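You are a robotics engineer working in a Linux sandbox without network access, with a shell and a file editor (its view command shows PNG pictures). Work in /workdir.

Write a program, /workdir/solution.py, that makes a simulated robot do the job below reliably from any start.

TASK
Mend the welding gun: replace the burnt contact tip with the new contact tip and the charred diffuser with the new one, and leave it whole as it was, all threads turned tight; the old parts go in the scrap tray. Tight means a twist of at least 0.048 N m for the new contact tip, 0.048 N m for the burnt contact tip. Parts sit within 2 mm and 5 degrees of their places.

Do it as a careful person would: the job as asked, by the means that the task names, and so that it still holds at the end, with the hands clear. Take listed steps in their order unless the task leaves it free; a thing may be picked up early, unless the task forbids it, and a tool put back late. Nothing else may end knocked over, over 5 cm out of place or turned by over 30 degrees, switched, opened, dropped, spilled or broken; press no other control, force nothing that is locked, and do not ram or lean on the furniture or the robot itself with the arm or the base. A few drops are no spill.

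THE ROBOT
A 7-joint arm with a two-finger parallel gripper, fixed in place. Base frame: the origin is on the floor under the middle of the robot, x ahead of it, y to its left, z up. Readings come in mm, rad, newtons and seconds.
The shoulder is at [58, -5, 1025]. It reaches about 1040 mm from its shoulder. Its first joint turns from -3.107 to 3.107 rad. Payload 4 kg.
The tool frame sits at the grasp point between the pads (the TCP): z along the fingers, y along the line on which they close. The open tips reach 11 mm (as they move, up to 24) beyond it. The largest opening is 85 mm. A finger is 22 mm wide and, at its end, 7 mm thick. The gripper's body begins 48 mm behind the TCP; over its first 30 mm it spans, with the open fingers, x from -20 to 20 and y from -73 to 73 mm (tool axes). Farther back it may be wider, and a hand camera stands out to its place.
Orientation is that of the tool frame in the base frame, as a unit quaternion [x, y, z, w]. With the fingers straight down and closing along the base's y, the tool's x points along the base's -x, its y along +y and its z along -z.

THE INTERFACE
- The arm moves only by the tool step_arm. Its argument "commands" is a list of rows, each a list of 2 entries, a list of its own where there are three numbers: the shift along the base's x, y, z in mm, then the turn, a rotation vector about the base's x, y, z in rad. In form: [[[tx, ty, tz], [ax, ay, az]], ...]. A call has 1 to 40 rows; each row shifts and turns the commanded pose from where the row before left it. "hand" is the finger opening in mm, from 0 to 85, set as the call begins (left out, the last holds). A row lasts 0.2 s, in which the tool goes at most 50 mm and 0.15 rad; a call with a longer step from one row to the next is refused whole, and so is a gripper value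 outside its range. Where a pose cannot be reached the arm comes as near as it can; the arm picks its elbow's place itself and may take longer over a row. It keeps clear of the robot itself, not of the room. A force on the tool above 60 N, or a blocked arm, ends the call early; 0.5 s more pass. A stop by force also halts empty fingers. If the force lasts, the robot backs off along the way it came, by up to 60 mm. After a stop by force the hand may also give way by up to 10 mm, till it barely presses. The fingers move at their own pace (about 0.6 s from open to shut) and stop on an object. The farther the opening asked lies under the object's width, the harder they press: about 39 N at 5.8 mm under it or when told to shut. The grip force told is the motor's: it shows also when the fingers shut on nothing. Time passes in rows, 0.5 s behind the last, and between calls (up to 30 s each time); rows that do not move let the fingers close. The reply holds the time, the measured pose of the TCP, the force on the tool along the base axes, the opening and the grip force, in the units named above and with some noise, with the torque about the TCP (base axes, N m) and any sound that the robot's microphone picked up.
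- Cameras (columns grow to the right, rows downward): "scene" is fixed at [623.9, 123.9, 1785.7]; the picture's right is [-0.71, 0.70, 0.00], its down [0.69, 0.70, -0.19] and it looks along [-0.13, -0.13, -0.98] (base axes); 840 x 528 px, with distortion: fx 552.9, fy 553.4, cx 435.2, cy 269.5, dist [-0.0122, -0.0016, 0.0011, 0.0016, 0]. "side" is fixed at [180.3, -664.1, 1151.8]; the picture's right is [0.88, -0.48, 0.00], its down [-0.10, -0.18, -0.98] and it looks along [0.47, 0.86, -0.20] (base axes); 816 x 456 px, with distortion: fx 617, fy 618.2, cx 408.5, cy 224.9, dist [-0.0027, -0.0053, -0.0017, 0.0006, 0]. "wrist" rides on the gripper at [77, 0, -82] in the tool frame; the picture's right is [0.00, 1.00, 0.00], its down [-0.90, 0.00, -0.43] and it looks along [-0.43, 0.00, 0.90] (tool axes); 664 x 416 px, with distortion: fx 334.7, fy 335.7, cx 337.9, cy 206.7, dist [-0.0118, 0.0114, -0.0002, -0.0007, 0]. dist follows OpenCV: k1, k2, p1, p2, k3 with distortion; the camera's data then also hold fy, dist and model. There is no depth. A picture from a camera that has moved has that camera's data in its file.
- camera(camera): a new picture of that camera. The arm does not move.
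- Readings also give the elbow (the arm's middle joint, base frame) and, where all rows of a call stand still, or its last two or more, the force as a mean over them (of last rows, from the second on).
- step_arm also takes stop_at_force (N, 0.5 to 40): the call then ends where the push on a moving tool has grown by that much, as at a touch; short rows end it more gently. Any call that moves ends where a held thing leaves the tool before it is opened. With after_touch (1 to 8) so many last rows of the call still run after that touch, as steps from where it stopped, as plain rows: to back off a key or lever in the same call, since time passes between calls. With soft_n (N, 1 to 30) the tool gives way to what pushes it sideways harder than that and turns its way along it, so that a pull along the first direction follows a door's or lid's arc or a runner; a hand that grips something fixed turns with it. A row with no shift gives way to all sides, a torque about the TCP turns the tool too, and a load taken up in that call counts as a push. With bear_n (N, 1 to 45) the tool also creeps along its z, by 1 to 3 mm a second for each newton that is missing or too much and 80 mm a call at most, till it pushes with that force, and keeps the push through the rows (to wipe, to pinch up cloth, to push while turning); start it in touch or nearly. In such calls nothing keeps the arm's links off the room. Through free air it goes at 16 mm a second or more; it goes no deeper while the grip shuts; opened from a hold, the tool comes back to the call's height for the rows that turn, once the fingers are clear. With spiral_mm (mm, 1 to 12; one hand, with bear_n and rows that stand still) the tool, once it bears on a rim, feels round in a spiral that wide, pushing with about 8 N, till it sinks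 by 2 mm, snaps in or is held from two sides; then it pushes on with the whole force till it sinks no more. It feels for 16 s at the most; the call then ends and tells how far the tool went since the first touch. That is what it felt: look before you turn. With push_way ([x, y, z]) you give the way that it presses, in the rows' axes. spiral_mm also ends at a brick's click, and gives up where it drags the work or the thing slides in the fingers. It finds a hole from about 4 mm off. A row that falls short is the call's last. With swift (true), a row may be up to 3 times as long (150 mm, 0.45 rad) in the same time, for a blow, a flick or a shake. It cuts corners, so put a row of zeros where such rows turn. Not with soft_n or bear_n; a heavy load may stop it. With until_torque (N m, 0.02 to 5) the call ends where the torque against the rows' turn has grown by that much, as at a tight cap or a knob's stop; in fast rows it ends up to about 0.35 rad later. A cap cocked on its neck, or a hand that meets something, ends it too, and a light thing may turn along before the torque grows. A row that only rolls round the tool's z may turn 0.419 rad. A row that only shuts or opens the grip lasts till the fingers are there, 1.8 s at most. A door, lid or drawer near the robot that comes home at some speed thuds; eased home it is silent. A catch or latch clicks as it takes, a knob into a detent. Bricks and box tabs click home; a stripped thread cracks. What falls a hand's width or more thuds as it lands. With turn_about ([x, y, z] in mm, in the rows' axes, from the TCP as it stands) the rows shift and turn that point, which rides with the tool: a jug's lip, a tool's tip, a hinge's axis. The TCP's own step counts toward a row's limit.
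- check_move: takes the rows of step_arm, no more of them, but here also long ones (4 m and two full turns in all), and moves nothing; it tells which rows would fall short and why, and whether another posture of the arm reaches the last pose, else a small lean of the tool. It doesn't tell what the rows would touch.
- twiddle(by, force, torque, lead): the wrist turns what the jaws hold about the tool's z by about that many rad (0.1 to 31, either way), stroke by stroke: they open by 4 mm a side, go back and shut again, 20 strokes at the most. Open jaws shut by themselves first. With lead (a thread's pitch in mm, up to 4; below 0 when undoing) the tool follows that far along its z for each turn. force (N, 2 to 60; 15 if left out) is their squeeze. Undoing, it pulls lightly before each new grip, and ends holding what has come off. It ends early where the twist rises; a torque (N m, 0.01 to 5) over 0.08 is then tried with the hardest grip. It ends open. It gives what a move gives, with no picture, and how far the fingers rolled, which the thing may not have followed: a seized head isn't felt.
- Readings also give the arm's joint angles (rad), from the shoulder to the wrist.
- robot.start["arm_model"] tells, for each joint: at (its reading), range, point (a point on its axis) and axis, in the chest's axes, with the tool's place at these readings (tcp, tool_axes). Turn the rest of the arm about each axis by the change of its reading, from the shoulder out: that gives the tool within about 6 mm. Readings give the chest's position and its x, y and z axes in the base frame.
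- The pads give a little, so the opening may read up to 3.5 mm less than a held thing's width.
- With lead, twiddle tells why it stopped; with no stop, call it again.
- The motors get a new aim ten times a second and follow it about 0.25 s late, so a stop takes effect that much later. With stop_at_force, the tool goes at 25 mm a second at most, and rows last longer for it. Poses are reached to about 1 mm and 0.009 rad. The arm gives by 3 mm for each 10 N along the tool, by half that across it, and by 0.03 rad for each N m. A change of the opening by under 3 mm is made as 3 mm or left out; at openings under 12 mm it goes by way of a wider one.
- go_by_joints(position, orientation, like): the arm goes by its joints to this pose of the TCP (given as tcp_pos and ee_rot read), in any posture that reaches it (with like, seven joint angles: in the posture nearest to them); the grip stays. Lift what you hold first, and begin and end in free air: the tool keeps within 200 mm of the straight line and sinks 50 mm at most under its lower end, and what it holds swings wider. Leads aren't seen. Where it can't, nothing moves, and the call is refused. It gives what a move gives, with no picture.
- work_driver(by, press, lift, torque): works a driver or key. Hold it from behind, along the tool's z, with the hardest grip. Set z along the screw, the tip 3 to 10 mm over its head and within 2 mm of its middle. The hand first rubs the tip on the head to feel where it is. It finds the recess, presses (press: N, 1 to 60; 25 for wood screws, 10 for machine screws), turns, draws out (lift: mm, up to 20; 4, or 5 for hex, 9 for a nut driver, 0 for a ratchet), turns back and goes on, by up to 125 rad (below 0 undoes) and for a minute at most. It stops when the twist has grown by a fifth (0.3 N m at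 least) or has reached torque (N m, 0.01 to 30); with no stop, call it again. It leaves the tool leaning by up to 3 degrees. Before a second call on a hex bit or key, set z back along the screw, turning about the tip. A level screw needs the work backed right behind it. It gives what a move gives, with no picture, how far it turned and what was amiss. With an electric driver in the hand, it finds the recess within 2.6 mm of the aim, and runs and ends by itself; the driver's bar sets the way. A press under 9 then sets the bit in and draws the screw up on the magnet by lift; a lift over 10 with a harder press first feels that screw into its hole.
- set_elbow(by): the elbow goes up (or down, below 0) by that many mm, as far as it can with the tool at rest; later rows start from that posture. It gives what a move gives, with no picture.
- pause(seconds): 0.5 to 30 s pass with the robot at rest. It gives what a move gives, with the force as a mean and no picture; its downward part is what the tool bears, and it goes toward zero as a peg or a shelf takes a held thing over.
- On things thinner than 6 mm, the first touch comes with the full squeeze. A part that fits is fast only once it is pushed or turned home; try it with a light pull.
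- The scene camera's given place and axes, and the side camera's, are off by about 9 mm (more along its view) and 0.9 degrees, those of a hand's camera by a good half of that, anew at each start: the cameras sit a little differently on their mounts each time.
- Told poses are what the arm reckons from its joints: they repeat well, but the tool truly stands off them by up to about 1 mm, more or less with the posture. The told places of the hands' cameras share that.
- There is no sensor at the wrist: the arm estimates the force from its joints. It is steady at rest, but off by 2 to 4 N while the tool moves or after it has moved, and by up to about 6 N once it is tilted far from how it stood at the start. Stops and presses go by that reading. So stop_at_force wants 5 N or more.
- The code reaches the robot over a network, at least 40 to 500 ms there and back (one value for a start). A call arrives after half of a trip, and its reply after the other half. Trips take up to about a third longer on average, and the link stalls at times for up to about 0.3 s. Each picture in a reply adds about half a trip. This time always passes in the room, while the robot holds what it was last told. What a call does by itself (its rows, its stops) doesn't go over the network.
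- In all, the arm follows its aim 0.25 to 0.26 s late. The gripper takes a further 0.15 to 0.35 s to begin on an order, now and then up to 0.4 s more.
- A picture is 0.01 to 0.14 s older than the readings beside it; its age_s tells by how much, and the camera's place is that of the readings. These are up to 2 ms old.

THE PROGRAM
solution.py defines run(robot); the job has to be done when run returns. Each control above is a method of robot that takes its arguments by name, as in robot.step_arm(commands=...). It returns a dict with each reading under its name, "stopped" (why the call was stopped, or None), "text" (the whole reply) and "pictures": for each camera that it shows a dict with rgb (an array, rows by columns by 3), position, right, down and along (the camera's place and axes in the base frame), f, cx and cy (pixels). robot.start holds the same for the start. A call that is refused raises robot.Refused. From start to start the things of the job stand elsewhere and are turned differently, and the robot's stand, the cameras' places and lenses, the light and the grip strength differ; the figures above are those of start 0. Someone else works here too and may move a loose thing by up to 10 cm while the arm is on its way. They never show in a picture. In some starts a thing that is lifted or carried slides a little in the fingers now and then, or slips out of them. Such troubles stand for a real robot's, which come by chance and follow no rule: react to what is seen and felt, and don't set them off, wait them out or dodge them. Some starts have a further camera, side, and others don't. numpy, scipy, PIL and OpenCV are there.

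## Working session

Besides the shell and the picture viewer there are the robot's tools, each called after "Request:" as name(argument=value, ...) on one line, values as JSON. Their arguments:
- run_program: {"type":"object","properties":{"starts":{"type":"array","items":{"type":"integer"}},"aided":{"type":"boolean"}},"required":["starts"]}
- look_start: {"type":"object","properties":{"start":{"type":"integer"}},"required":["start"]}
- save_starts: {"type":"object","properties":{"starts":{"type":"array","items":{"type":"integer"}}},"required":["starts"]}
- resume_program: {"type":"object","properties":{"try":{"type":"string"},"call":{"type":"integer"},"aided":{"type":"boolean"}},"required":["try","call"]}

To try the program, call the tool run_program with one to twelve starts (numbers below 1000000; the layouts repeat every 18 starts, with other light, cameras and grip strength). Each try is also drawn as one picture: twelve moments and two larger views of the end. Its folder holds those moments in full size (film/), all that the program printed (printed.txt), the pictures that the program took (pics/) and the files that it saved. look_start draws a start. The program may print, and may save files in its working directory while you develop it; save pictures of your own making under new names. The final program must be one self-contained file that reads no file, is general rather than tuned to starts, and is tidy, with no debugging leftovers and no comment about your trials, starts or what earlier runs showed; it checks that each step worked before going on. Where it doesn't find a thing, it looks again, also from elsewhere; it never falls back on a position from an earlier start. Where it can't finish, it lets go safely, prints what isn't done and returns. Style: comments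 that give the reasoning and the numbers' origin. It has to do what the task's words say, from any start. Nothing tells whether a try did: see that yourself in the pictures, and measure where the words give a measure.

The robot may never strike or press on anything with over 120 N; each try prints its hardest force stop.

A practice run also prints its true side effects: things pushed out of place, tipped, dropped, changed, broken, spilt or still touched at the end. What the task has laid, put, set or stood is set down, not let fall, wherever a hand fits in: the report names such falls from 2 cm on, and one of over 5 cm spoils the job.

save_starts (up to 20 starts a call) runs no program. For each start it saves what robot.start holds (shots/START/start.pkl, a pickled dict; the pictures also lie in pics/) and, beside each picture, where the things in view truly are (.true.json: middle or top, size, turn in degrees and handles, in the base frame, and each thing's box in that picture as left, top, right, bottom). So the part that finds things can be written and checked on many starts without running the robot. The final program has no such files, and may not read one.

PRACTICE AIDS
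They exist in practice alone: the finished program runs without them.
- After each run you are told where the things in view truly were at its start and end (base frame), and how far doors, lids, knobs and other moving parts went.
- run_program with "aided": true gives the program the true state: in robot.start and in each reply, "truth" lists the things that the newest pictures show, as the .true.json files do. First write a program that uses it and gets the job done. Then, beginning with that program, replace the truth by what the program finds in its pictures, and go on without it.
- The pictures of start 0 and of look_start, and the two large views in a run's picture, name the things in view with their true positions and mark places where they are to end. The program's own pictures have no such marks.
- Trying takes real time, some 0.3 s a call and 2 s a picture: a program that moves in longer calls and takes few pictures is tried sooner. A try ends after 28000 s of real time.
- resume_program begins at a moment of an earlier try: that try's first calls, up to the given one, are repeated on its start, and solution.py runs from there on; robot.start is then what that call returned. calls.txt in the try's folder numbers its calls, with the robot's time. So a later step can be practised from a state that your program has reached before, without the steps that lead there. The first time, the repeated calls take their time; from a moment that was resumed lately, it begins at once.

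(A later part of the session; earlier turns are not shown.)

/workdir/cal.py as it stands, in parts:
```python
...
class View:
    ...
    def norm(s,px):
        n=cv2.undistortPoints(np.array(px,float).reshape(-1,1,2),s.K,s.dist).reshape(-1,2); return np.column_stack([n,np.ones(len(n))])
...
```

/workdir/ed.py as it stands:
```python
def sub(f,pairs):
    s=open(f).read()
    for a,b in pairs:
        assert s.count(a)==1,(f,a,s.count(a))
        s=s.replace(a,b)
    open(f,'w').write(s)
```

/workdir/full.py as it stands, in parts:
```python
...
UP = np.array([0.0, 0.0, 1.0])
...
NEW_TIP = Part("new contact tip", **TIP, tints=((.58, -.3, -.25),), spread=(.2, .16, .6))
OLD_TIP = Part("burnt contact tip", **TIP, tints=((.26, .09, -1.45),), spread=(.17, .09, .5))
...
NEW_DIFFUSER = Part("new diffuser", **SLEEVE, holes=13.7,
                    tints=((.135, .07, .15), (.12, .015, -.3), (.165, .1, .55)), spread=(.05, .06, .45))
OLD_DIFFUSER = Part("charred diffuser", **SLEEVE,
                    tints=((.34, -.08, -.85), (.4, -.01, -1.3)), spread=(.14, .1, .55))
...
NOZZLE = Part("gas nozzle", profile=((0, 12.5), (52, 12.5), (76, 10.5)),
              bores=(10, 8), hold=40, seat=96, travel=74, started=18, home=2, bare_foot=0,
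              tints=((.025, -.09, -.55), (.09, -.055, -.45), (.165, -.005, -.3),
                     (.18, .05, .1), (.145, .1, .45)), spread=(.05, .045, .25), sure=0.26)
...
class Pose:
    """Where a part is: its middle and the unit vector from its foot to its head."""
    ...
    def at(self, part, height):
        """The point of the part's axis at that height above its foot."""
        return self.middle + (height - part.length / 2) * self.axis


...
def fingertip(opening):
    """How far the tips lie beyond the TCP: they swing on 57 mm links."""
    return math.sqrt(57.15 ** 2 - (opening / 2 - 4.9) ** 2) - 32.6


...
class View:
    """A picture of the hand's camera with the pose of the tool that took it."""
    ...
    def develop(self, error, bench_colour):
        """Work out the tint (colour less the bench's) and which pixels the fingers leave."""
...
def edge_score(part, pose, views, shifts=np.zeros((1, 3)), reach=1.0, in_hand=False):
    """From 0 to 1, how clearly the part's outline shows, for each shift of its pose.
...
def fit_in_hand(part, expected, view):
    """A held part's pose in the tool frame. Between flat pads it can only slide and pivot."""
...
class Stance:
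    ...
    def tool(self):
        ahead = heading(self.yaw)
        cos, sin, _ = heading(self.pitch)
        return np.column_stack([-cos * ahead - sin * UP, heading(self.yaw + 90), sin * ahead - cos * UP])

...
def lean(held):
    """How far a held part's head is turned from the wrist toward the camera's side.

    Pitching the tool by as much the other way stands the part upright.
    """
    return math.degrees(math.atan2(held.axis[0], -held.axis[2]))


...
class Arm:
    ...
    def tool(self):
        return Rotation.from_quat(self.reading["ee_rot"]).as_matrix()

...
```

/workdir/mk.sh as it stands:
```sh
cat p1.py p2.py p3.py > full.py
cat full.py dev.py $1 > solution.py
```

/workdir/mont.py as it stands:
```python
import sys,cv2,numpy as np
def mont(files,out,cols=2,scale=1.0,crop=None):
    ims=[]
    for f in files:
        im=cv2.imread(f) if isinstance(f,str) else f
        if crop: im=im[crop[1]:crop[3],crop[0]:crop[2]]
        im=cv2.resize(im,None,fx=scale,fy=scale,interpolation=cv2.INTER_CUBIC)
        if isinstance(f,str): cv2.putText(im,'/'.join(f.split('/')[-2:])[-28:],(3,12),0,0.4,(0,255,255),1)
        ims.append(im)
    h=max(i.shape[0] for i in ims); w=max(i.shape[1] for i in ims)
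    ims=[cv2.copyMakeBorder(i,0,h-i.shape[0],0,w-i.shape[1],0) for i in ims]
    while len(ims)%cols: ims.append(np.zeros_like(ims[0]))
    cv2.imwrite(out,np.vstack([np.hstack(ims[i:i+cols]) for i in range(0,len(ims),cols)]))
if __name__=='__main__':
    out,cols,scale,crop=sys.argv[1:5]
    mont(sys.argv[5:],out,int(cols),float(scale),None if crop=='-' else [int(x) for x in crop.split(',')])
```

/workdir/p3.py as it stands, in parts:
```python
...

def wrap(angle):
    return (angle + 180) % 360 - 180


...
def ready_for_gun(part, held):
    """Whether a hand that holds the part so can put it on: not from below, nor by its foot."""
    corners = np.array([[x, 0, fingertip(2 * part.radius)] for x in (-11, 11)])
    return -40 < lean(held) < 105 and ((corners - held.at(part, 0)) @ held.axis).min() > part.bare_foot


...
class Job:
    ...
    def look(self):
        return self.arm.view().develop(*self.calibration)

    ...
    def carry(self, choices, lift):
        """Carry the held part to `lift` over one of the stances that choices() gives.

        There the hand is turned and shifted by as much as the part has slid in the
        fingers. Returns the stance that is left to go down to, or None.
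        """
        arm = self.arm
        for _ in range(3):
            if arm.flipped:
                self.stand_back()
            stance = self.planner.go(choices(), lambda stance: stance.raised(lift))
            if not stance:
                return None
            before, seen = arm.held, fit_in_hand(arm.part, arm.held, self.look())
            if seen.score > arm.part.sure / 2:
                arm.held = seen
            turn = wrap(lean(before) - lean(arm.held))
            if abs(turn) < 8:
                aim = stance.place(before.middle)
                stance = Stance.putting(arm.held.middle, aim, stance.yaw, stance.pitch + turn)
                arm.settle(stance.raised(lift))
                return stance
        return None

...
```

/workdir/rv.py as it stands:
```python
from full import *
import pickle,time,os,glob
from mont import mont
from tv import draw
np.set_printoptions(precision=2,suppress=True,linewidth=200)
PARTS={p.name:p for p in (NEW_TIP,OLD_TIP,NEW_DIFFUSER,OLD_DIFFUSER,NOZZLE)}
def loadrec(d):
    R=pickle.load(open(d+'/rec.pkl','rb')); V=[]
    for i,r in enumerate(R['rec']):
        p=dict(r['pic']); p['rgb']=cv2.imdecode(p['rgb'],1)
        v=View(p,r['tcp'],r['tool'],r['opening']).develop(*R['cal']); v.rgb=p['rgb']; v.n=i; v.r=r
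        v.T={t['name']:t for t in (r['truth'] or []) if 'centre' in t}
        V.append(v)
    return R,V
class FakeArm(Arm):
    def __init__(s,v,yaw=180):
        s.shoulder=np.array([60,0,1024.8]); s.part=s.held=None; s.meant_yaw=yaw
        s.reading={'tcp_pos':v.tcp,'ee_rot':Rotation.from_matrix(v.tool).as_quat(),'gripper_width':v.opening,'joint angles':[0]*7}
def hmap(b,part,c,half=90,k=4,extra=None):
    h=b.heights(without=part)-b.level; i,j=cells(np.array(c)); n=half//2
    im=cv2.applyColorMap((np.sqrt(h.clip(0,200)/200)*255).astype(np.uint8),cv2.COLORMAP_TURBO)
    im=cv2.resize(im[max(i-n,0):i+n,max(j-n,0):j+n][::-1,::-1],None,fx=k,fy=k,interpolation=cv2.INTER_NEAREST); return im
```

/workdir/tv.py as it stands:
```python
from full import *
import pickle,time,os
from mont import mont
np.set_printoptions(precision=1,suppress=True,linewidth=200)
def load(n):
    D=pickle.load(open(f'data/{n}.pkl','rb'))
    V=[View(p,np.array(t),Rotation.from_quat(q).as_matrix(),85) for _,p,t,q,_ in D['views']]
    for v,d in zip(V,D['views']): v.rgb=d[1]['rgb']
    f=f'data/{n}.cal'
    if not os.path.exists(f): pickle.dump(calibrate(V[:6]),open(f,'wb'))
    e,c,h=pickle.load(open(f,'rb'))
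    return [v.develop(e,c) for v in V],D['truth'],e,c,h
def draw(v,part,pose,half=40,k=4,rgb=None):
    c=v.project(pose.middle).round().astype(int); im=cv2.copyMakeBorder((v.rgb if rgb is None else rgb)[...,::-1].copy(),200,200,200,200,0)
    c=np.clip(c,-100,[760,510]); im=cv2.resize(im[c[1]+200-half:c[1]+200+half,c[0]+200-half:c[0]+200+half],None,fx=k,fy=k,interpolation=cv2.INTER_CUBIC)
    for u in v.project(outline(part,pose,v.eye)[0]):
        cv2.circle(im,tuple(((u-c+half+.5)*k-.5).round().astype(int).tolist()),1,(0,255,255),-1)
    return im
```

```bash
cd /workdir && cp full.py good_029.py && tail -12 runs/029_start29/log.txt | cut -c1-200; for s in 27 33; do echo == $s; grep -A100 'install.*new diffuser' runs/029_start$s/log.txt | grep -E '^(take|put_on|park|install|LOST|screw|press)|grip|carry' | cut -c1-150; done; echo == 30; grep -B8 -A14 LOST runs/029_start30/log.txt | cut -c1-220;  echo == 35; grep -B6 -A8 LOST runs/029_start35/log.txt | cut -c1-220; python a28.py | grep 029_
```

```text
   #254 721s step_arm {'bear_n': 14} [630.8, 50.1, 897.5] F [-3.8, -1.4, 14.1] w 25.2 
   #255 724s step_arm {'bear_n': 17} [630.5, 50.0, 891.6] F [-6.0, -1.6, 17.5] w 25.2 heard: snap
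   #256 726s step_arm {'bear_n': 17} [631.2, 49.5, 890.5] F [-4.8, -2.2, 16.0] w 25.2 
   refine gas nozzle [42, 43] [630.1  50.3 874.2] d [-0.4  0.2 -0.1] 0.44  err [0.1 0.3 0.2] tilt 0
  inspect gas nozzle -> (array([630.1,  50.3, 874.2]), '0.44', ' err [0.1 0.3 0.2] tilt 0')
remove #265 740s burnt contact tip
   search burnt contact tip [44, 45] [([473.0, 333.0, 762.0], 'S1', (0.5)), ([483.0, 327.0, 750.0], 'L150', (0.19)), ([379.0, 281.0, 746.0], 'L90', (0.15))] 
  inspect burnt contact tip -> (array([473.2, 332.5, 762.2]), '0.50', ' err [-0.8 -0.5  0.2] tilt 0')
remove #271 750s charred diffuser
   search charred diffuser [46, 47] [([491.0, 282.0, 755.0], 'S1', (0.55)), ([492.0, 281.0, 754.0], 'L141', (0.31)), ([623.0, 264.0, 750.0], 'L70', (0.09))] 
  inspect charred diffuser -> (array([491.2, 282. , 755.2]), '0.55', ' err [ 0.2 -0.   0.2] tilt 0')
withdraw #277 760s
== 27
install #107 311s new diffuser
take #113 323s new diffuser
  grip new diffuser [542.7   8.5 767.4] yaw 150 pitch 0 w 19.0 f 46 [ 0.2 -0.  16.5] -0
put_on #123 339s
  carry -> (array([630.4,  51.3, 885.5]), 150, -1) [ 0.2  0.7  0.2  1.2 -0.2  1.2 -0.5]
install #141 366s new contact tip
take #147 375s new contact tip
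  grip new contact tip [602.5 -31.3 766.1] yaw 191 pitch 0 w 11.9 f 45 [ 0.7  0.  20.2] 90
put_on #159 395s
park #159 395s
  carry -> (array([502.4,  -4. , 766.7]), 180, 2) [ 0.1  0.7  0.1  1.8 -0.1  0.7  0.1]
take #173 415s new contact tip
  grip new contact tip [506.8  -1.8 767. ] yaw 180 pitch 0 w 11.9 f 45 [-3.7  0.  21.1] 90
put_on #185 435s
  carry -> (array([625.2,  71.5, 896.9]), 105, -87) [ 1.1  1.4  1.   1.2  0.4  1.3 -2. ]
screw_tight #206 475s
install #223 625s gas nozzle
take #229 633s gas nozzle
  grip gas nozzle [497.7  95.7 796. ] yaw 240 pitch 0 w 25.2 f 46 [ 0.1  0.  18.1] -0
put_on #239 652s
  carry -> (array([630.7,  51.2, 892.2]), 240, 1) [-0.1  0.7 -0.3  1.1  0.2  1.4  0.8]
press_home #254 678s
  grip gas nozzle [630.7  51.2 905.9] yaw 150 pitch -0 w 25.2 f 46 [-0.   0.  18.4] 0
== 33
install #106 313s new diffuser
take #112 324s new diffuser
  grip new diffuser [524.9 -38.9 767.7] yaw 90 pitch -0 w 19.4 f 44 [-0.5 -0.  17. ] 0
put_on #123 342s
  carry -> (array([579.9, 149.6, 885.9]), 90, -2) [ 0.7  0.7  0.7  1.3 -0.4  1.2 -1.5]
install #139 368s new contact tip
take #145 378s new contact tip
  grip new contact tip [454.2 127.2 766.6] yaw 199 pitch 0 w 11.9 f 44 [ 4.2 -0.  20.9] -90
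put_on #159 399s
park #159 399s
  carry -> (array([675.8,  58.1, 767.1]), 240, -1) [ 0.1  1.  -0.   1.1  0.   1.   1. ]
take #173 421s new contact tip
  grip new contact tip [672.3  61.5 766.3] yaw 61 pitch 0 w 11.9 f 44 [-3.6 -0.  20.6] 90
put_on #181 436s
  carry -> (array([569.3, 167.7, 896. ]), 120, -88) [ 1.4  1.4  1.1  1.4  0.4  1.2 -2.1]
screw_tight #204 490s
install #224 644s gas nozzle
take #230 653s gas nozzle
  grip gas nozzle [487.7  43.  796. ] yaw 90 pitch 0 w 25.2 f 44 [-0.6 -0.  18.3] -0
put_on #241 673s
  carry -> (array([579.9, 148.4, 892.4]), 90, 1) [ 0.5  0.6  0.5  1.2 -0.3  1.3 -1.6]
press_home #259 702s
  grip gas nozzle [580.1 149.6 899.9] yaw 180 pitch -0 w 25.2 f 44 [-0.2  0.  18.5] 0
== 30
  carry -> (array([669.6, 155.6, 887.6]), 150, -22) [ 0.6  0.7  0.4  1.2  0.1  1.  -0.9]
   #226 647s step_arm {'stop_at_force': 7} [670.5, 155.7, 965.1] F [1.5, 1.1, -1.4] w 22.8 stopped in row 6: touch
   #227 653s step_arm {'bear_n': 8, 'spiral_mm': 4} [667.8, 153.0, 942.1] F [0.9, 0.4, -1.2] w 22.8 the tool went since the first touch: [-2.8, -2.6, -23.0] | stopped in row 8: it sank and bears again, or is held from tw
   #228 654s step_arm {'stop_at_force': 7} [667.9, 153.0, 942.1] F [1.2, 0.0, -2.2] w 22.8 stopped in row 3: touch
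   #229 659s step_arm {'bear_n': 8, 'spiral_mm': 5} [671.4, 154.7, 928.0] F [1.0, 1.6, -2.2] w 22.4 the tool went since the first touch: [3.3, 1.5, -13.7] | stopped in row 8: it sank and bears again, or is held from two 
   #230 661s step_arm {'stop_at_force': 7} [671.7, 154.5, 927.7] F [2.2, 0.7, -2.6] w 22.4 stopped in row 3: touch
   #231 678s step_arm {'bear_n': 8, 'spiral_mm': 6} [671.7, 156.7, 925.5] F [-4.9, -11.9, 7.4] w 22.0 the tool went since the first touch: [0.0, 2.4, -2.2]
   #232 680s step_arm {} [672.6, 169.2, 960.9] F [0.9, 2.2, -2.0] w 0.0 stopped in row 6: the held thing left the tool
LOST #232 680s gas nozzle
   #234 684s pause {'seconds': 2} [672.5, 169.2, 960.7] F [1.3, 2.3, -2.1] w 38.8 
   refine gas nozzle [40, 41] [680.5 151.1 877.4] d [1.1 1.1 3. ] 0.37  err [-0.5  0.1  0.4] tilt 2
  inspect gas nozzle -> (array([680.5, 151.1, 877.4]), '0.37', ' err [-0.5  0.1  0.4] tilt 2')
press_home #241 692s
  grip gas nozzle [679.2 149.8 895.6] yaw 240 pitch -0 w 25.1 f 41 [ 0.1  0.  18.2] 0
   #253 712s step_arm {'bear_n': 14} [679.1, 149.6, 891.7] F [-2.4, 1.5, 14.2] w 25.1 heard: snap
   #254 714s step_arm {'bear_n': 14} [679.5, 149.7, 889.9] F [-1.6, 1.5, 12.7] w 25.1 
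   refine gas nozzle [42, 43] [679.3 150.  874.1] d [-0.1 -0.  -0.3] 0.39  err [-0.7 -0.   0.1] tilt 0
  inspect gas nozzle -> (array([679.3, 150. , 874.1]), '0.39', ' err [-0.7 -0.   0.1] tilt 0')
remove #263 727s burnt contact tip
   search burnt contact tip [44, 45] [([586.0, 385.0, 762.0], 'S1', (0.45)), ([671.0, 345.0, 758.0], 'S-1', (0.32)), ([669.0, 344.0, 766.0], 'S1', (0.3))] 
  inspect burnt contact tip -> (array([585.7, 385.5, 762.4]), '0.45', ' err [-0.3 -0.5  0.4] tilt 0')
remove #269 736s charred diffuser
   search charred diffuser [46, 47] [([554.0, 336.0, 755.0], 'S1', (0.56)), ([552.0, 336.0, 754.0], 'L-24', (0.28)), ([677.0, 359.0, 750.0], 'L168', (0.16))] 
== 35
  inspect new diffuser -> (array([679.6, 149.8, 869.2]), '0.54', ' err [-0.4 -0.2  0.2] tilt 0')
install #143 374s new contact tip
   search new contact tip [26, 27] [([626.0, 142.0, 746.0], 'L-94', (0.5)), ([624.0, 132.0, 758.0], 'S1', (0.27)), ([732.0, 143.0, 746.0], 'L177', (0.05))] 
  inspect new contact tip -> (array([625.6, 141.8, 746.4]), '0.50', ' err [-0.4 -0.2  0.4] tilt 90')
take #151 388s new contact tip
pull_clear #151 388s new contact tip
LOST #167 414s new contact tip
   #169 418s pause {'seconds': 2} [539.1, 59.9, 809.9] F [1.2, 4.3, -1.4] w 25.6 
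   search new contact tip [28, 29] [([574.0, 57.0, 746.0], 'L-90', (0.56)), ([572.0, 45.0, 758.0], 'S1', (0.22)), ([572.0, 50.0, 758.0], 'S1', (0.22))] 
  inspect new contact tip -> (array([574.3,  57.4, 746.4]), '0.56', ' err [-0.7 -0.6  0.4] tilt 90')
take #176 426s new contact tip
   refine new contact tip [30] [574.2  57.6 746.4] d [-0.1  0.1  0. ] 0.52  err [-0.8 -0.4  0.4] tilt 90
  grip new contact tip [573.8  53.9 766.7] yaw 89 pitch -0 w 12.0 f 45 [-3.7 -0.  20.3] 90
put_on #185 439s
   in hand new contact tip 31 exp [-3.7 -0.  20.3] 90.2 got [-3.1  0.  21.5] 86.4 0.24 true [-4.3  0.4 22.4] 2
029_start18 270 -87 d [-0.   1.2  3.5] F [-7.4 11.7  5.2] went [-0.1  1.  -0.2] - fit [-0.7  0.4  0.7]  [-0.   0.1  1.6] tilt 0')
029_start27 105 -87 d [-0.5  0.8  4.8] F [-2.7 -1.7  4.2] went [-1.3  0.6 -3. ] sank fit [-0.2 -0.6 -0.5]  [ 0.4  1.2 -0.2] tilt 0')
029_start28 270 -88 d [-0.1  0.4  5. ] F [-17.3   2.3   6.9] went [ 0.1  0.9 -0.4] - fit [1.1 1.  1.1]  [1.7 0.3 1. ] tilt 0')
029_start29 105 -101 d [-3.9 -0.9  3.5] F [5.1 5.3 7.4] went [-3.4 -1.2 -1.4] - fit [-0.2 -0.1  1. ]  [ 0.5  0.1 -0. ] tilt 0')
029_start30 120 -88 d [-1.   1.1  4.3] F [ -5.5 -17.8   2.4] went [-0.1  1.  -0.3] - fit [0.6 1.1 1.1]  [-0.3 -0.1  1.2] tilt 0')
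029_start31 105 -89 d [-1.4 -0.2  5. ] F [0.7 0.4 2. ] went [-1.9 -0.4 -2.9] sank fit [-1.5  0.4  0.6]  [-0.3  0.2 -0.6] tilt 0')
029_start32 270 -88 d [-0.9 -1.   4.4] F [-0.9  2.1  4. ] went [ 0.  -0.7 -0.1] sank fit [-1.   0.2  1.2]  [ 0.3 -0.   0.5] tilt 0')
029_start33 120 -88 d [-0.7 -1.7  4.7] F [0.9 0.1 6.7] went [-0.1 -1.3 -0.1] - fit [-0.4 -0.1  1.4]  [ 0.2 -0.7  0.5] tilt 0')
029_start34 120 -91 d [-1.5 -1.1  4.8] F [ 6.4 -4.6  8.4] went [-0.2 -1.  -0.4] - fit [0.6 0.1 2.5]  [ 0.8 -0.8  0.9] tilt 0')
029_start35 120 -86 d [1.2 0.7 5.5] F [ -4.7 -17.    4.9] went [-0.   0.9 -0.4] - fit [ 1.2 -0.4 -0.9]  [-0.2 -0.7  0.3] tilt 0')
```

View /workdir/runs/029_start29/film.png

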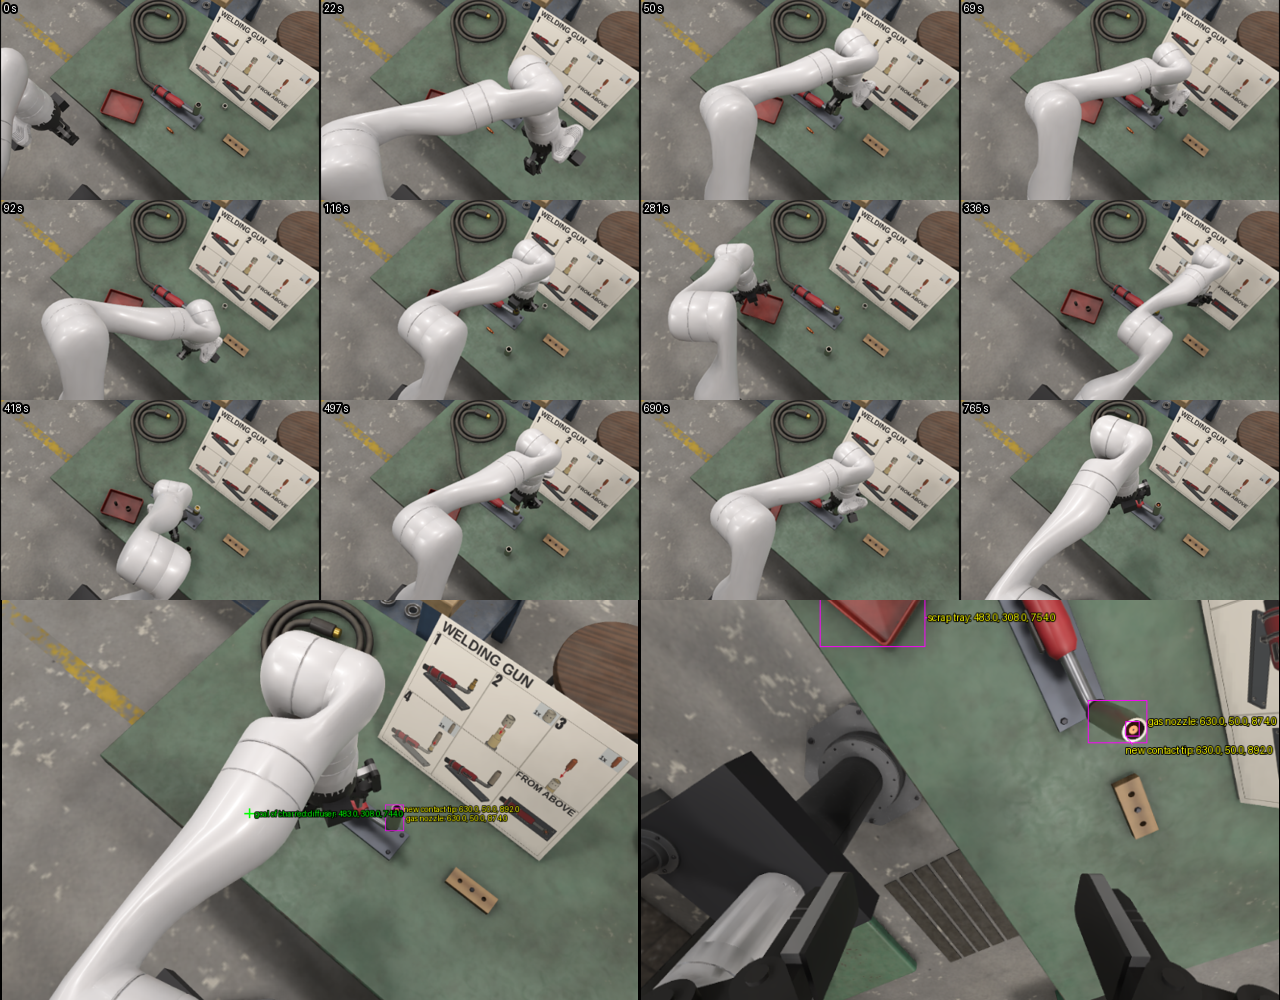

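```bash
cd /workdir && grep -A14 'install.*gas nozzle' runs/029_start30/log.txt | cut -c1-250; python - <<'E'
from rv import *
R,V=loadrec('runs/029_start30')
ims=[cv2.imdecode(R['rec'][i]['pic']['rgb'],1) for i in (37,38,39,40)]
for i in (37,38,39,40): print(i,R['rec'][i]['call'],R['rec'][i]['opening'],R['rec'][i]['tcp'],[t for t in R['rec'][i]['truth'] if t['name']=='gas nozzle'])
cv2.imwrite('v/b.png',np.vstack([np.hstack(ims[:2]),np.hstack(ims[2:])])[...,::-1])
E
```

```text
install #189 580s gas nozzle
   search gas nozzle [34, 35] [([604.0, 32.0, 778.0], 'S1', (0.4)), ([603.0, 37.0, 778.0], 'S-1', (0.16)), ([579.0, 36.0, 753.0], 'L-10', (0.12))] 
  inspect gas nozzle -> (array([604.2,  31.7, 778.4]), '0.40', ' err [-0.8 -0.3  0.4] tilt 0')
take #195 589s gas nozzle
   refine gas nozzle [36] [604.4  31.8 778.4] d [0.2 0.1 0. ] 0.44  err [-0.6 -0.2  0.4] tilt 0
  grip gas nozzle [604.2  31.9 796.5] yaw 90 pitch 0 w 25.1 f 41 [ 0.1 -0.  18.1] -0
put_on #205 606s
   in hand gas nozzle 37 exp [ 0.1 -0.  18.1] -0.0 got [ 7.4  0.  16.7] 17.4 0.31 true [ 0.1  0.3 46.3] 1
   in hand gas nozzle 38 exp [ 7.4  0.  16.7] 17.4 got [ 6.9  0.  16.5] 18.8 0.32 true [-2.5 -0.1 47.1] 9
  carry -> (array([669.1, 155.9, 887.7]), 150, -19) [ 0.6  0.7  0.3  1.2  0.   1.1 -0.8]
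   #214 618s step_arm {'stop_at_force': 7} [669.4, 154.4, 965.0] F [0.7, 1.2, -1.1] w 22.8 stopped in row 6: touch
   #215 625s step_arm {'bear_n': 8, 'spiral_mm': 4} [665.8, 157.0, 950.5] F [1.2, 1.0, -1.2] w 22.8 the tool went since the first touch: [-3.4, 2.4, -14.1] | stopped in row 8: it sank and bears again, or is held from two sides
   #216 626s step_arm {'stop_at_force': 7} [666.1, 156.9, 950.4] F [1.7, 1.4, -1.5] w 22.8 stopped in row 3: touch
   #217 630s step_arm {'bear_n': 8, 'spiral_mm': 5} [668.6, 156.9, 944.4] F [2.8, -0.9, -2.9] w 22.8 the tool went since the first touch: [2.5, -0.1, -6.2] | stopped in row 8: it sank and bears again, or is held from two sides
   #218 632s step_arm {'stop_at_force': 7} [668.8, 156.6, 944.3] F [2.8, -1.3, -3.5] w 22.8 stopped in row 3: touch
37 208 22.8 [679.5 150.  982.3] [{'name': 'gas nozzle', 'centre': [679.0, 150.0, 936.0], 'size': [25.0, 25.0, 76.0], 'yaw': -90.0, 'tilt': 1, 'foot_top_z': [897.0, 974.0]}]
38 211 22.8 [668.9 156.5 977.7] [{'name': 'gas nozzle', 'centre': [679.0, 151.0, 932.0], 'size': [25.0, 25.0, 76.0], 'yaw': -30.0, 'tilt': 9, 'foot_top_z': [893.0, 972.0]}]
39 223 22.8 [669.4 155.7 977.1] [{'name': 'gas nozzle', 'centre': [678.0, 152.0, 930.0], 'size': [25.0, 25.0, 76.0], 'yaw': -29.0, 'tilt': 3, 'foot_top_z': [891.0, 969.0]}]
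40 238 85.1 [678.8 150.2 934.3] [{'name': 'gas nozzle', 'centre': [681.0, 151.0, 877.0], 'size': [25.0, 25.0, 76.0], 'yaw': -33.0, 'tilt': 2, 'foot_top_z': [839.0, 916.0]}]
```

View /workdir/v/b.png

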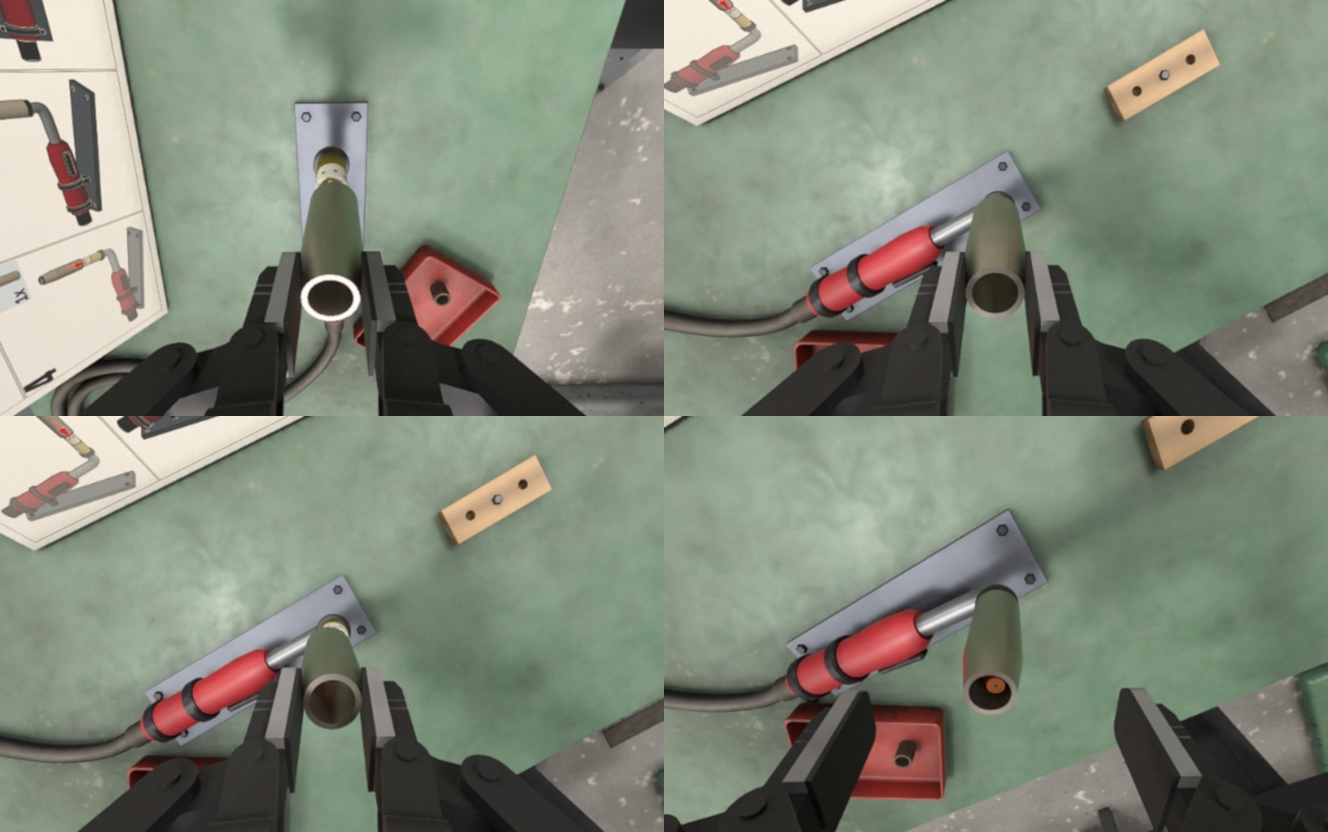

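```bash
cd /workdir && cat rv.py | head -40; cat > a29.py <<'E'
from rv import *
import glob,pickle
P={p.name:p for p in (NEW_TIP,OLD_TIP,NEW_DIFFUSER,OLD_DIFFUSER,NOZZLE)}
D=[]
for d in sorted(glob.glob('runs/0[12][0-9]_*')):
    try: R=pickle.load(open(d+'/rec.pkl','rb'))
    except Exception as e: continue
    if 'log' not in R or not isinstance(R,dict): continue
    hs=[L for L in R['log'] if L[0]=='hand']
    if not hs: continue
    try: R,V=loadrec(d)
    except Exception as e: print(d,e); continue
    for _,n,i,exp,got in hs:
        v=V[i]; t=v.T.get(n)
        if not t: continue
        tr=(np.array(t['centre'])-v.tcp)@v.tool
        D.append((d,n,i,exp,got,tr,t['tilt'],v))
        if np.linalg.norm(tr-exp[0])>3.5 or np.linalg.norm(tr-got[0])>3.5:
            print(d[5:],n,i,'w',v.opening,'exp',exp[0],'true',tr,'tilt',t['tilt'],'got',got[0],'%.0f %.2f'%(lean(Pose(*got[:2]))-lean(Pose(*exp)),got[2]))
print(len(D))
for x in D:
    v=x[-1]; del v.colour, v.glare
pickle.dump(D,open('data/hands.pkl','wb'))
E
python a29.py; ls -la data/hands.pkl
```

```text
from full import *
import pickle,time,os,glob
from mont import mont
from tv import draw
np.set_printoptions(precision=2,suppress=True,linewidth=200)
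PARTS={p.name:p for p in (NEW_TIP,OLD_TIP,NEW_DIFFUSER,OLD_DIFFUSER,NOZZLE)}
def loadrec(d):
    R=pickle.load(open(d+'/rec.pkl','rb')); V=[]
    for i,r in enumerate(R['rec']):
        p=dict(r['pic']); p['rgb']=cv2.imdecode(p['rgb'],1)
        v=View(p,r['tcp'],r['tool'],r['opening']).develop(*R['cal']); v.rgb=p['rgb']; v.n=i; v.r=r
        v.T={t['name']:t for t in (r['truth'] or []) if 'centre' in t}
        V.append(v)
    return R,V
class FakeArm(Arm):
    def __init__(s,v,yaw=180):
        s.shoulder=np.array([60,0,1024.8]); s.part=s.held=None; s.meant_yaw=yaw
        s.reading={'tcp_pos':v.tcp,'ee_rot':Rotation.from_matrix(v.tool).as_quat(),'gripper_width':v.opening,'joint angles':[0]*7}
def hmap(b,part,c,half=90,k=4,extra=None):
    h=b.heights(without=part)-b.level; i,j=cells(np.array(c)); n=half//2
    im=cv2.applyColorMap((np.sqrt(h.clip(0,200)/200)*255).astype(np.uint8),cv2.COLORMAP_TURBO)
    im=cv2.resize(im[max(i-n,0):i+n,max(j-n,0):j+n][::-1,::-1],None,fx=k,fy=k,interpolation=cv2.INTER_NEAREST); return imbash:  7868 Killed                     python a29.py
ls: cannot access 'data/hands.pkl': No such file or directory
```

```bash
cd /workdir && free -g | head -2; cat > a29.py <<'E'
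from rv import *
D=[]
for d in sorted(glob.glob('runs/0[0-9][0-9]_*')):
    try: R=pickle.load(open(d+'/rec.pkl','rb'))
    except Exception as e: continue
    if not isinstance(R,dict) or 'log' not in R: continue
    for L in R['log']:
        if L[0]!='hand': continue
        _,n,i,exp,got=L
        r=R['rec'][i]; t={t['name']:t for t in (r['truth'] or []) if 'centre' in t}.get(n)
        if not t: continue
        tr=(np.array(t['centre'])-r['tcp'])@r['tool']
        D.append((d,n,i,exp,got,tr,t['tilt'],r,R['cal']))
        if np.linalg.norm(tr-exp[0])>3.5 or np.linalg.norm(tr-got[0])>3.5:
            print(len(D)-1,d[5:],n[:12],i,'w',r['opening'],'exp',exp[0].round(1),'true',tr.round(1),'tilt',t['tilt'],'got',got[0].round(1),'%.0f %.2f'%(lean(Pose(*got[:2]))-lean(Pose(*exp)),got[2]))
print(len(D))
pickle.dump(D,open('data/hands.pkl','wb'))
E
python a29.py; ls -la data/hands.pkl
```

```text
               total        used        free      shared  buff/cache   available
Mem:               3           0           3           0           0           3
0 016_start19 gas nozzle 9 w 25.2 exp [ 0.3 -0.  17.9] true [-0.2  0.5 22.1] tilt 0 got [ 0.3  0.  21.7] -1 0.43
2 017_start18 gas nozzle 9 w 25.3 exp [ 0.4 -0.  18.1] true [ 1.1  0.1 22.6] tilt 1 got [ 0.   0.  22.4] -2 0.39
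36 021_start22 new contact  37 w 12.2 exp [ 0.3 -0.  19.9] true [ 0.5 -0.3 24.3] tilt 1 got [ 1.2  0.  21.8] 0 0.31
43 021_start23 new contact  30 w 12.0 exp [-4.4  0.  23.4] true [-2.2 -0.4 19.1] tilt 1 got [-4.7  0.  22.8] 2 0.21
55 021_start25 new contact  29 w 12.0 exp [-3.6  0.  21. ] true [-8.1  1.3 23.6] tilt 0 got [-4.2  0.  22.1] -2 0.19
56 021_start25 new contact  30 w 12.0 exp [-4.2  0.  22.1] true [-7.8  0.6 21.4] tilt 0 got [-5.1  0.  21.8] 1 0.20
71 021_start28 burnt contac 13 w 12.0 exp [ 0.3 -0.  20.3] true [-0.2 -1.2 24.1] tilt 1 got [ 1.1  0.  20.9] 3 0.39
101 024_start23 gas nozzle 9 w 25.2 exp [ 0.2 -0.  18.6] true [ 1.3  0.6 24.9] tilt 1 got [ 0.   0.  25.3] -2 0.43
237 028_start18 new contact  30 w 12.0 exp [-0.7  0.  24.4] true [ 1.7 -0.6 20.9] tilt 0 got [-1.2  0.  24. ] 1 0.29
264 028_start22 new contact  32 w 12.2 exp [-4.4  0.  22.4] true [-2.7 -0.4 19.6] tilt 1 got [-5.   0.  22.5] -1 0.25
272 028_start24 gas nozzle 9 w 25.2 exp [-0.1 -0.  18.6] true [ 0.7 -0.6 22.4] tilt 0 got [-0.8  0.  22.8] -1 0.42
282 028_start25 new contact  29 w 12.0 exp [-3.8  0.  20.4] true [-7.8  1.  22.2] tilt 0 got [-4.1  0.  20.8] -4 0.19
304 029_start28 burnt contac 13 w 12.0 exp [-1.2 -0.  20. ] true [-0.7 -1.5 23.5] tilt 1 got [-0.3  0.  21.4] 0 0.37
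320 029_start30 gas nozzle 37 w 22.8 exp [ 0.1 -0.  18.1] true [ 0.1  0.3 46.3] tilt 1 got [ 7.4  0.  16.7] 17 0.31
321 029_start30 gas nozzle 38 w 22.8 exp [ 7.4  0.  16.7] true [-2.5 -0.1 47.1] tilt 9 got [ 6.9  0.  16.5] 1 0.32
322 029_start30 gas nozzle 39 w 22.8 exp [ 6.9  0.  16.5] true [-6.5 -0.9 47.6] tilt 3 got [ 5.5  0.  16.5] 3 0.32
354
-rw-r--r-- 1 agent agent 134144764 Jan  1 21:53 data/hands.pkl
```

```bash
cd /workdir && cat > a30.py <<'E'
from rv import *
D=pickle.load(open('data/hands.pkl','rb'))
def view(r,cal):
    p=dict(r['pic']); p['rgb']=cv2.imdecode(p['rgb'],1)
    return View(p,r['tcp'],r['tool'],r['opening']).develop(*cal)
for k,(d,n,i,exp,got,tr,tilt,r,cal) in enumerate(D):
    part=PARTS[n]; v=view(r,cal); e=Pose(*exp)
    if k in (321,322): e=Pose(*D[320][3])
    seen=lambda p:Pose(v.tcp+v.tool@p.middle,v.tool@p.axis)
    near=edge_score(part,seen(Pose(*got[:2])),[v],in_hand=True)[0]
    down=(-UP@v.tool)*[1,0,1]
    best=(0,)
    for s in np.arange(12,part.length-part.hold+1,4):
        f=fit_in_hand(part,Pose(e.middle+s*down,e.axis),v)
        sc=edge_score(part,seen(f),[v],in_hand=True)[0]
        if sc>best[0] and np.linalg.norm(f.middle-e.middle)>10: best=(sc,f.middle-e.middle,lean(f)-lean(e),f.score)
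    if best[0]>near-0.03: print(k,d[5:],n[:10],'near %.2f/%.2f'%(near,got[2]),'far %.2f/%.2f'%(best[0],best[3]),best[1].round(1),'%.0f'%best[2],'true',(tr-e.middle).round(1),flush=True)
E
timeout 560 python a30.py
```

```text
16 017_start20 burnt cont near 0.59/0.27 far 0.65/0.28 [-6.4  0.   8.4] -6 true [-0.1  0.2  1.5]
46 021_start24 burnt cont near 0.59/0.23 far 0.68/0.26 [-5.9  0.   8.4] -4 true [-1.3  0.1  2.4]
49 021_start24 new contac near 0.62/0.17 far 0.60/0.15 [-12.    0.   -1.2] 6 true [-0.3  0.8 -1. ]
56 021_start25 new contac near 0.57/0.20 far 0.55/0.18 [-14.4   0.   -3.1] 12 true [-3.6  0.6 -0.6]
74 021_start28 new contac near 0.59/0.21 far 0.57/0.19 [-12.4   0.   -0.7] 2 true [-1.3 -1.2 -0.4]
88 021_start31 new contac near 0.60/0.21 far 0.58/0.18 [-14.    0.   -2.8] 5 true [ 0.7 -0.7  0.1]
105 024_start23 new contac near 0.64/0.19 far 0.63/0.22 [-14.4   0.   -4.9] -2 true [ 0.7  0.4 -0.9]
123 024_start32 new contac near 0.62/0.21 far 0.62/0.22 [-12.3   0.   -1.4] 4 true [-0.1  0.5 -0.5]
136 024_start34 new contac near 0.54/0.20 far 0.55/0.19 [-15.3   0.   -3.5] 3 true [-0.5  0.4 -0.8]
146 025_start37 burnt cont near 0.54/0.43 far 0.57/0.45 [-5.   0.   9.5] -3 true [0.6 0.2 2.3]
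161 025_start45 new contac near 0.59/0.21 far 0.57/0.16 [-13.7   0.   -4. ] 15 true [ 0.7  0.  -0.7]
164 026_start36 burnt cont near 0.58/0.20 far 0.63/0.31 [-7.2  0.   9.2] -4 true [0.3 0.1 0.6]
166 026_start36 new contac near 0.57/0.16 far 0.57/0.20 [-12.3   0.   -0.8] 5 true [ 0.   0.2 -0.2]
179 026_start40 new contac near 0.55/0.17 far 0.55/0.14 [-12.8   0.   -4.7] 7 true [ 2.1 -0.4 -2.6]
189 026_start42 new contac near 0.63/0.24 far 0.63/0.21 [-13.2   0.   -1.4] 5 true [ 0.8 -0.8 -1. ]
207 027_start35 new contac near 0.61/0.22 far 0.61/0.21 [-12.7   0.   -0.7] 2 true [-0.3 -0.4 -0.7]
212 027_start36 new contac near 0.62/0.21 far 0.63/0.21 [-12.2   0.   -1.4] 5 true [ 0.1  0.2 -0.6]
214 027_start38 burnt cont near 0.54/0.33 far 0.61/0.37 [-5.6  0.   9.9] 10 true [ 0.9 -0.1 -0.5]
219 027_start42 new contac near 0.63/0.26 far 0.61/0.20 [-12.6   0.   -1.2] 2 true [ 0.9 -0.6 -1.7]
222 027_start43 burnt cont near 0.60/0.33 far 0.61/0.36 [-6.9  0.   8.3] -6 true [ 0.3  0.4 -0.3]
273 028_start24 burnt cont near 0.60/0.27 far 0.67/0.33 [-5.8  0.   9.2] -4 true [-1.1 -0.   3. ]
276 028_start24 new contac near 0.62/0.20 far 0.60/0.18 [-12.    0.   -1.2] 6 true [-1.2  0.1 -0.1]
289 028_start26 gas nozzle near 0.47/0.29 far 0.48/0.30 [-7.   0.   7.4] -7 true [ 0.3 -0.8  0.8]
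307 029_start28 new contac near 0.57/0.19 far 0.57/0.19 [-12.4   0.   -0.5] 2 true [-0.9 -1.  -0.8]
320 029_start30 gas nozzle near 0.42/0.31 far 0.55/0.43 [-1.5  0.  30.9] -2 true [-0.   0.3 28.2]
321 029_start30 gas nozzle near 0.41/0.32 far 0.52/0.43 [-4.4  0.  30.8] 7 true [-2.6 -0.1 28.9]
322 029_start30 gas nozzle near 0.37/0.32 far 0.42/0.35 [-6.8  0.  32.4] 12 true [-6.5 -0.9 29.4]
333 029_start32 new contac near 0.62/0.24 far 0.60/0.22 [-12.7   0.   -1.5] 4 true [ 0.2 -0.2 -0.8]
339 029_start33 new contac near 0.67/0.25 far 0.67/0.25 [-4.   0.   9.5] -6 true [ 1.  -0.2 -0.3]
346 029_start34 new contac near 0.57/0.20 far 0.58/0.17 [-15.7   0.   -3.9] 14 true [-0.6 -0.1 -1.7]
```

```bash
cd /workdir && python - <<'E'
from ed import sub
sub('p3.py',[('''def wrap(angle):
''','''def bare_foot(part, held):
    """How much of a held part's foot reaches out beyond the pads."""
    corners = np.array([[x, 0, fingertip(2 * part.radius)] for x in (-11, 11)])
    return ((corners - held.at(part, 0)) @ held.axis).min()


def hanging(part, held, opening):
    """About where a held part is now. If the pads have closed in, it has slid down to its taper."""
    if opening > 2 * part.radius - 1.2:      # on its full width they read true to 0.4 mm
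        return held
    taper = max(height for height, radius in part.profile if radius == part.radius)
    return Pose(held.middle - ((taper + part.length) / 2 - bare_foot(part, held)) * held.axis, held.axis)


def wrap(angle):
'''),
('''    corners = np.array([[x, 0, fingertip(2 * part.radius)] for x in (-11, 11)])
    return -40 < lean(held) < 105 and ((corners - held.at(part, 0)) @ held.axis).min() > part.bare_foot
''','''    return -40 < lean(held) < 105 and bare_foot(part, held) > part.bare_foot
'''),
('''            before, seen = arm.held, fit_in_hand(arm.part, arm.held, self.look())
''','''            before = arm.held
            seen = fit_in_hand(arm.part, hanging(arm.part, before, arm.opening), self.look())
''')])
E
sh mk.sh && python - <<'E'
from rv import *
D=pickle.load(open('data/hands.pkl','rb'))
w={}
for k,(d,n,i,exp,got,tr,tilt,r,cal) in enumerate(D):
    part=PARTS[n]; w.setdefault(n,[]).append(round(r['opening']-2*part.radius,1))
    e=Pose(*exp); h=hanging(part,e,r['opening'])
    if h is not e:
        p=dict(r['pic']); p['rgb']=cv2.imdecode(p['rgb'],1)
        v=View(p,r['tcp'],r['tool'],r['opening']).develop(*cal)
        f=fit_in_hand(part,h,v); print(k,d,n,h.middle,f.middle,lean(f),f.score,'true',tr,tilt)
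for n in w: print(n,np.percentile(w[n],[0,5,50,100]),sorted(w[n])[:6])
E
```

```text
320 runs/029_start30 gas nozzle [ 0.07 -0.   50.04] [-1.39  0.   49.02] -1.7122671942271899 0.43048853887955096 true [ 0.07  0.3  46.3 ] 1
321 runs/029_start30 gas nozzle [-4.14  0.   53.43] [-4.27  0.   50.2 ] 5.0665572954621565 0.428815510053301 true [-2.54 -0.11 47.06] 9
322 runs/029_start30 gas nozzle [-5.61  0.   53.34] [-6.87  0.   51.14] 11.80869471665323 0.34761259612924145 true [-6.46 -0.95 47.58] 3
gas nozzle [-2.2  0.1  0.2  0.6] [-2.2, -2.2, -2.2, -0.2, 0.1, 0.1]
burnt contact tip [-0.2 -0.1  0.   0.2] [-0.2, -0.2, -0.1, -0.1, -0.1, -0.1]
charred diffuser [-0.4  -0.35 -0.2   0.8 ] [-0.4, -0.4, -0.4, -0.3, -0.3, -0.3]
new diffuser [-0.4  -0.31  0.2   0.8 ] [-0.4, -0.4, -0.4, -0.3, -0.3, -0.3]
new contact tip [-0.2 -0.1  0.   0.2] [-0.2, -0.2, -0.1, -0.1, -0.1, -0.1]
```

```bash
cd /workdir && python - <<'E'
from ed import sub
sub('p3.py',[('def bare_foot(part, held):','def exposed_foot(part, held):'),
('- bare_foot(part, held)) * held.axis, held.axis)','- exposed_foot(part, held)) * held.axis, held.axis)'),
('and bare_foot(part, held) > part.bare_foot','and exposed_foot(part, held) > part.bare_foot'),
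('# on its full width they read true to 0.4 mm','# on the full width they read 0.4 mm less at most'),
('''    return Pose(held.middle - ((taper + part.length) / 2 - exposed_foot(part, held)) * held.axis, held.axis)
''','''    slide = (taper + part.length) / 2 - exposed_foot(part, held)
    return Pose(held.middle - slide * held.axis, held.axis)
''')])
E
sh mk.sh && python -c "import full" && awk 'length>108 {print FILENAME": "FNR": "length}' full.py
```

```text
(no output)
```

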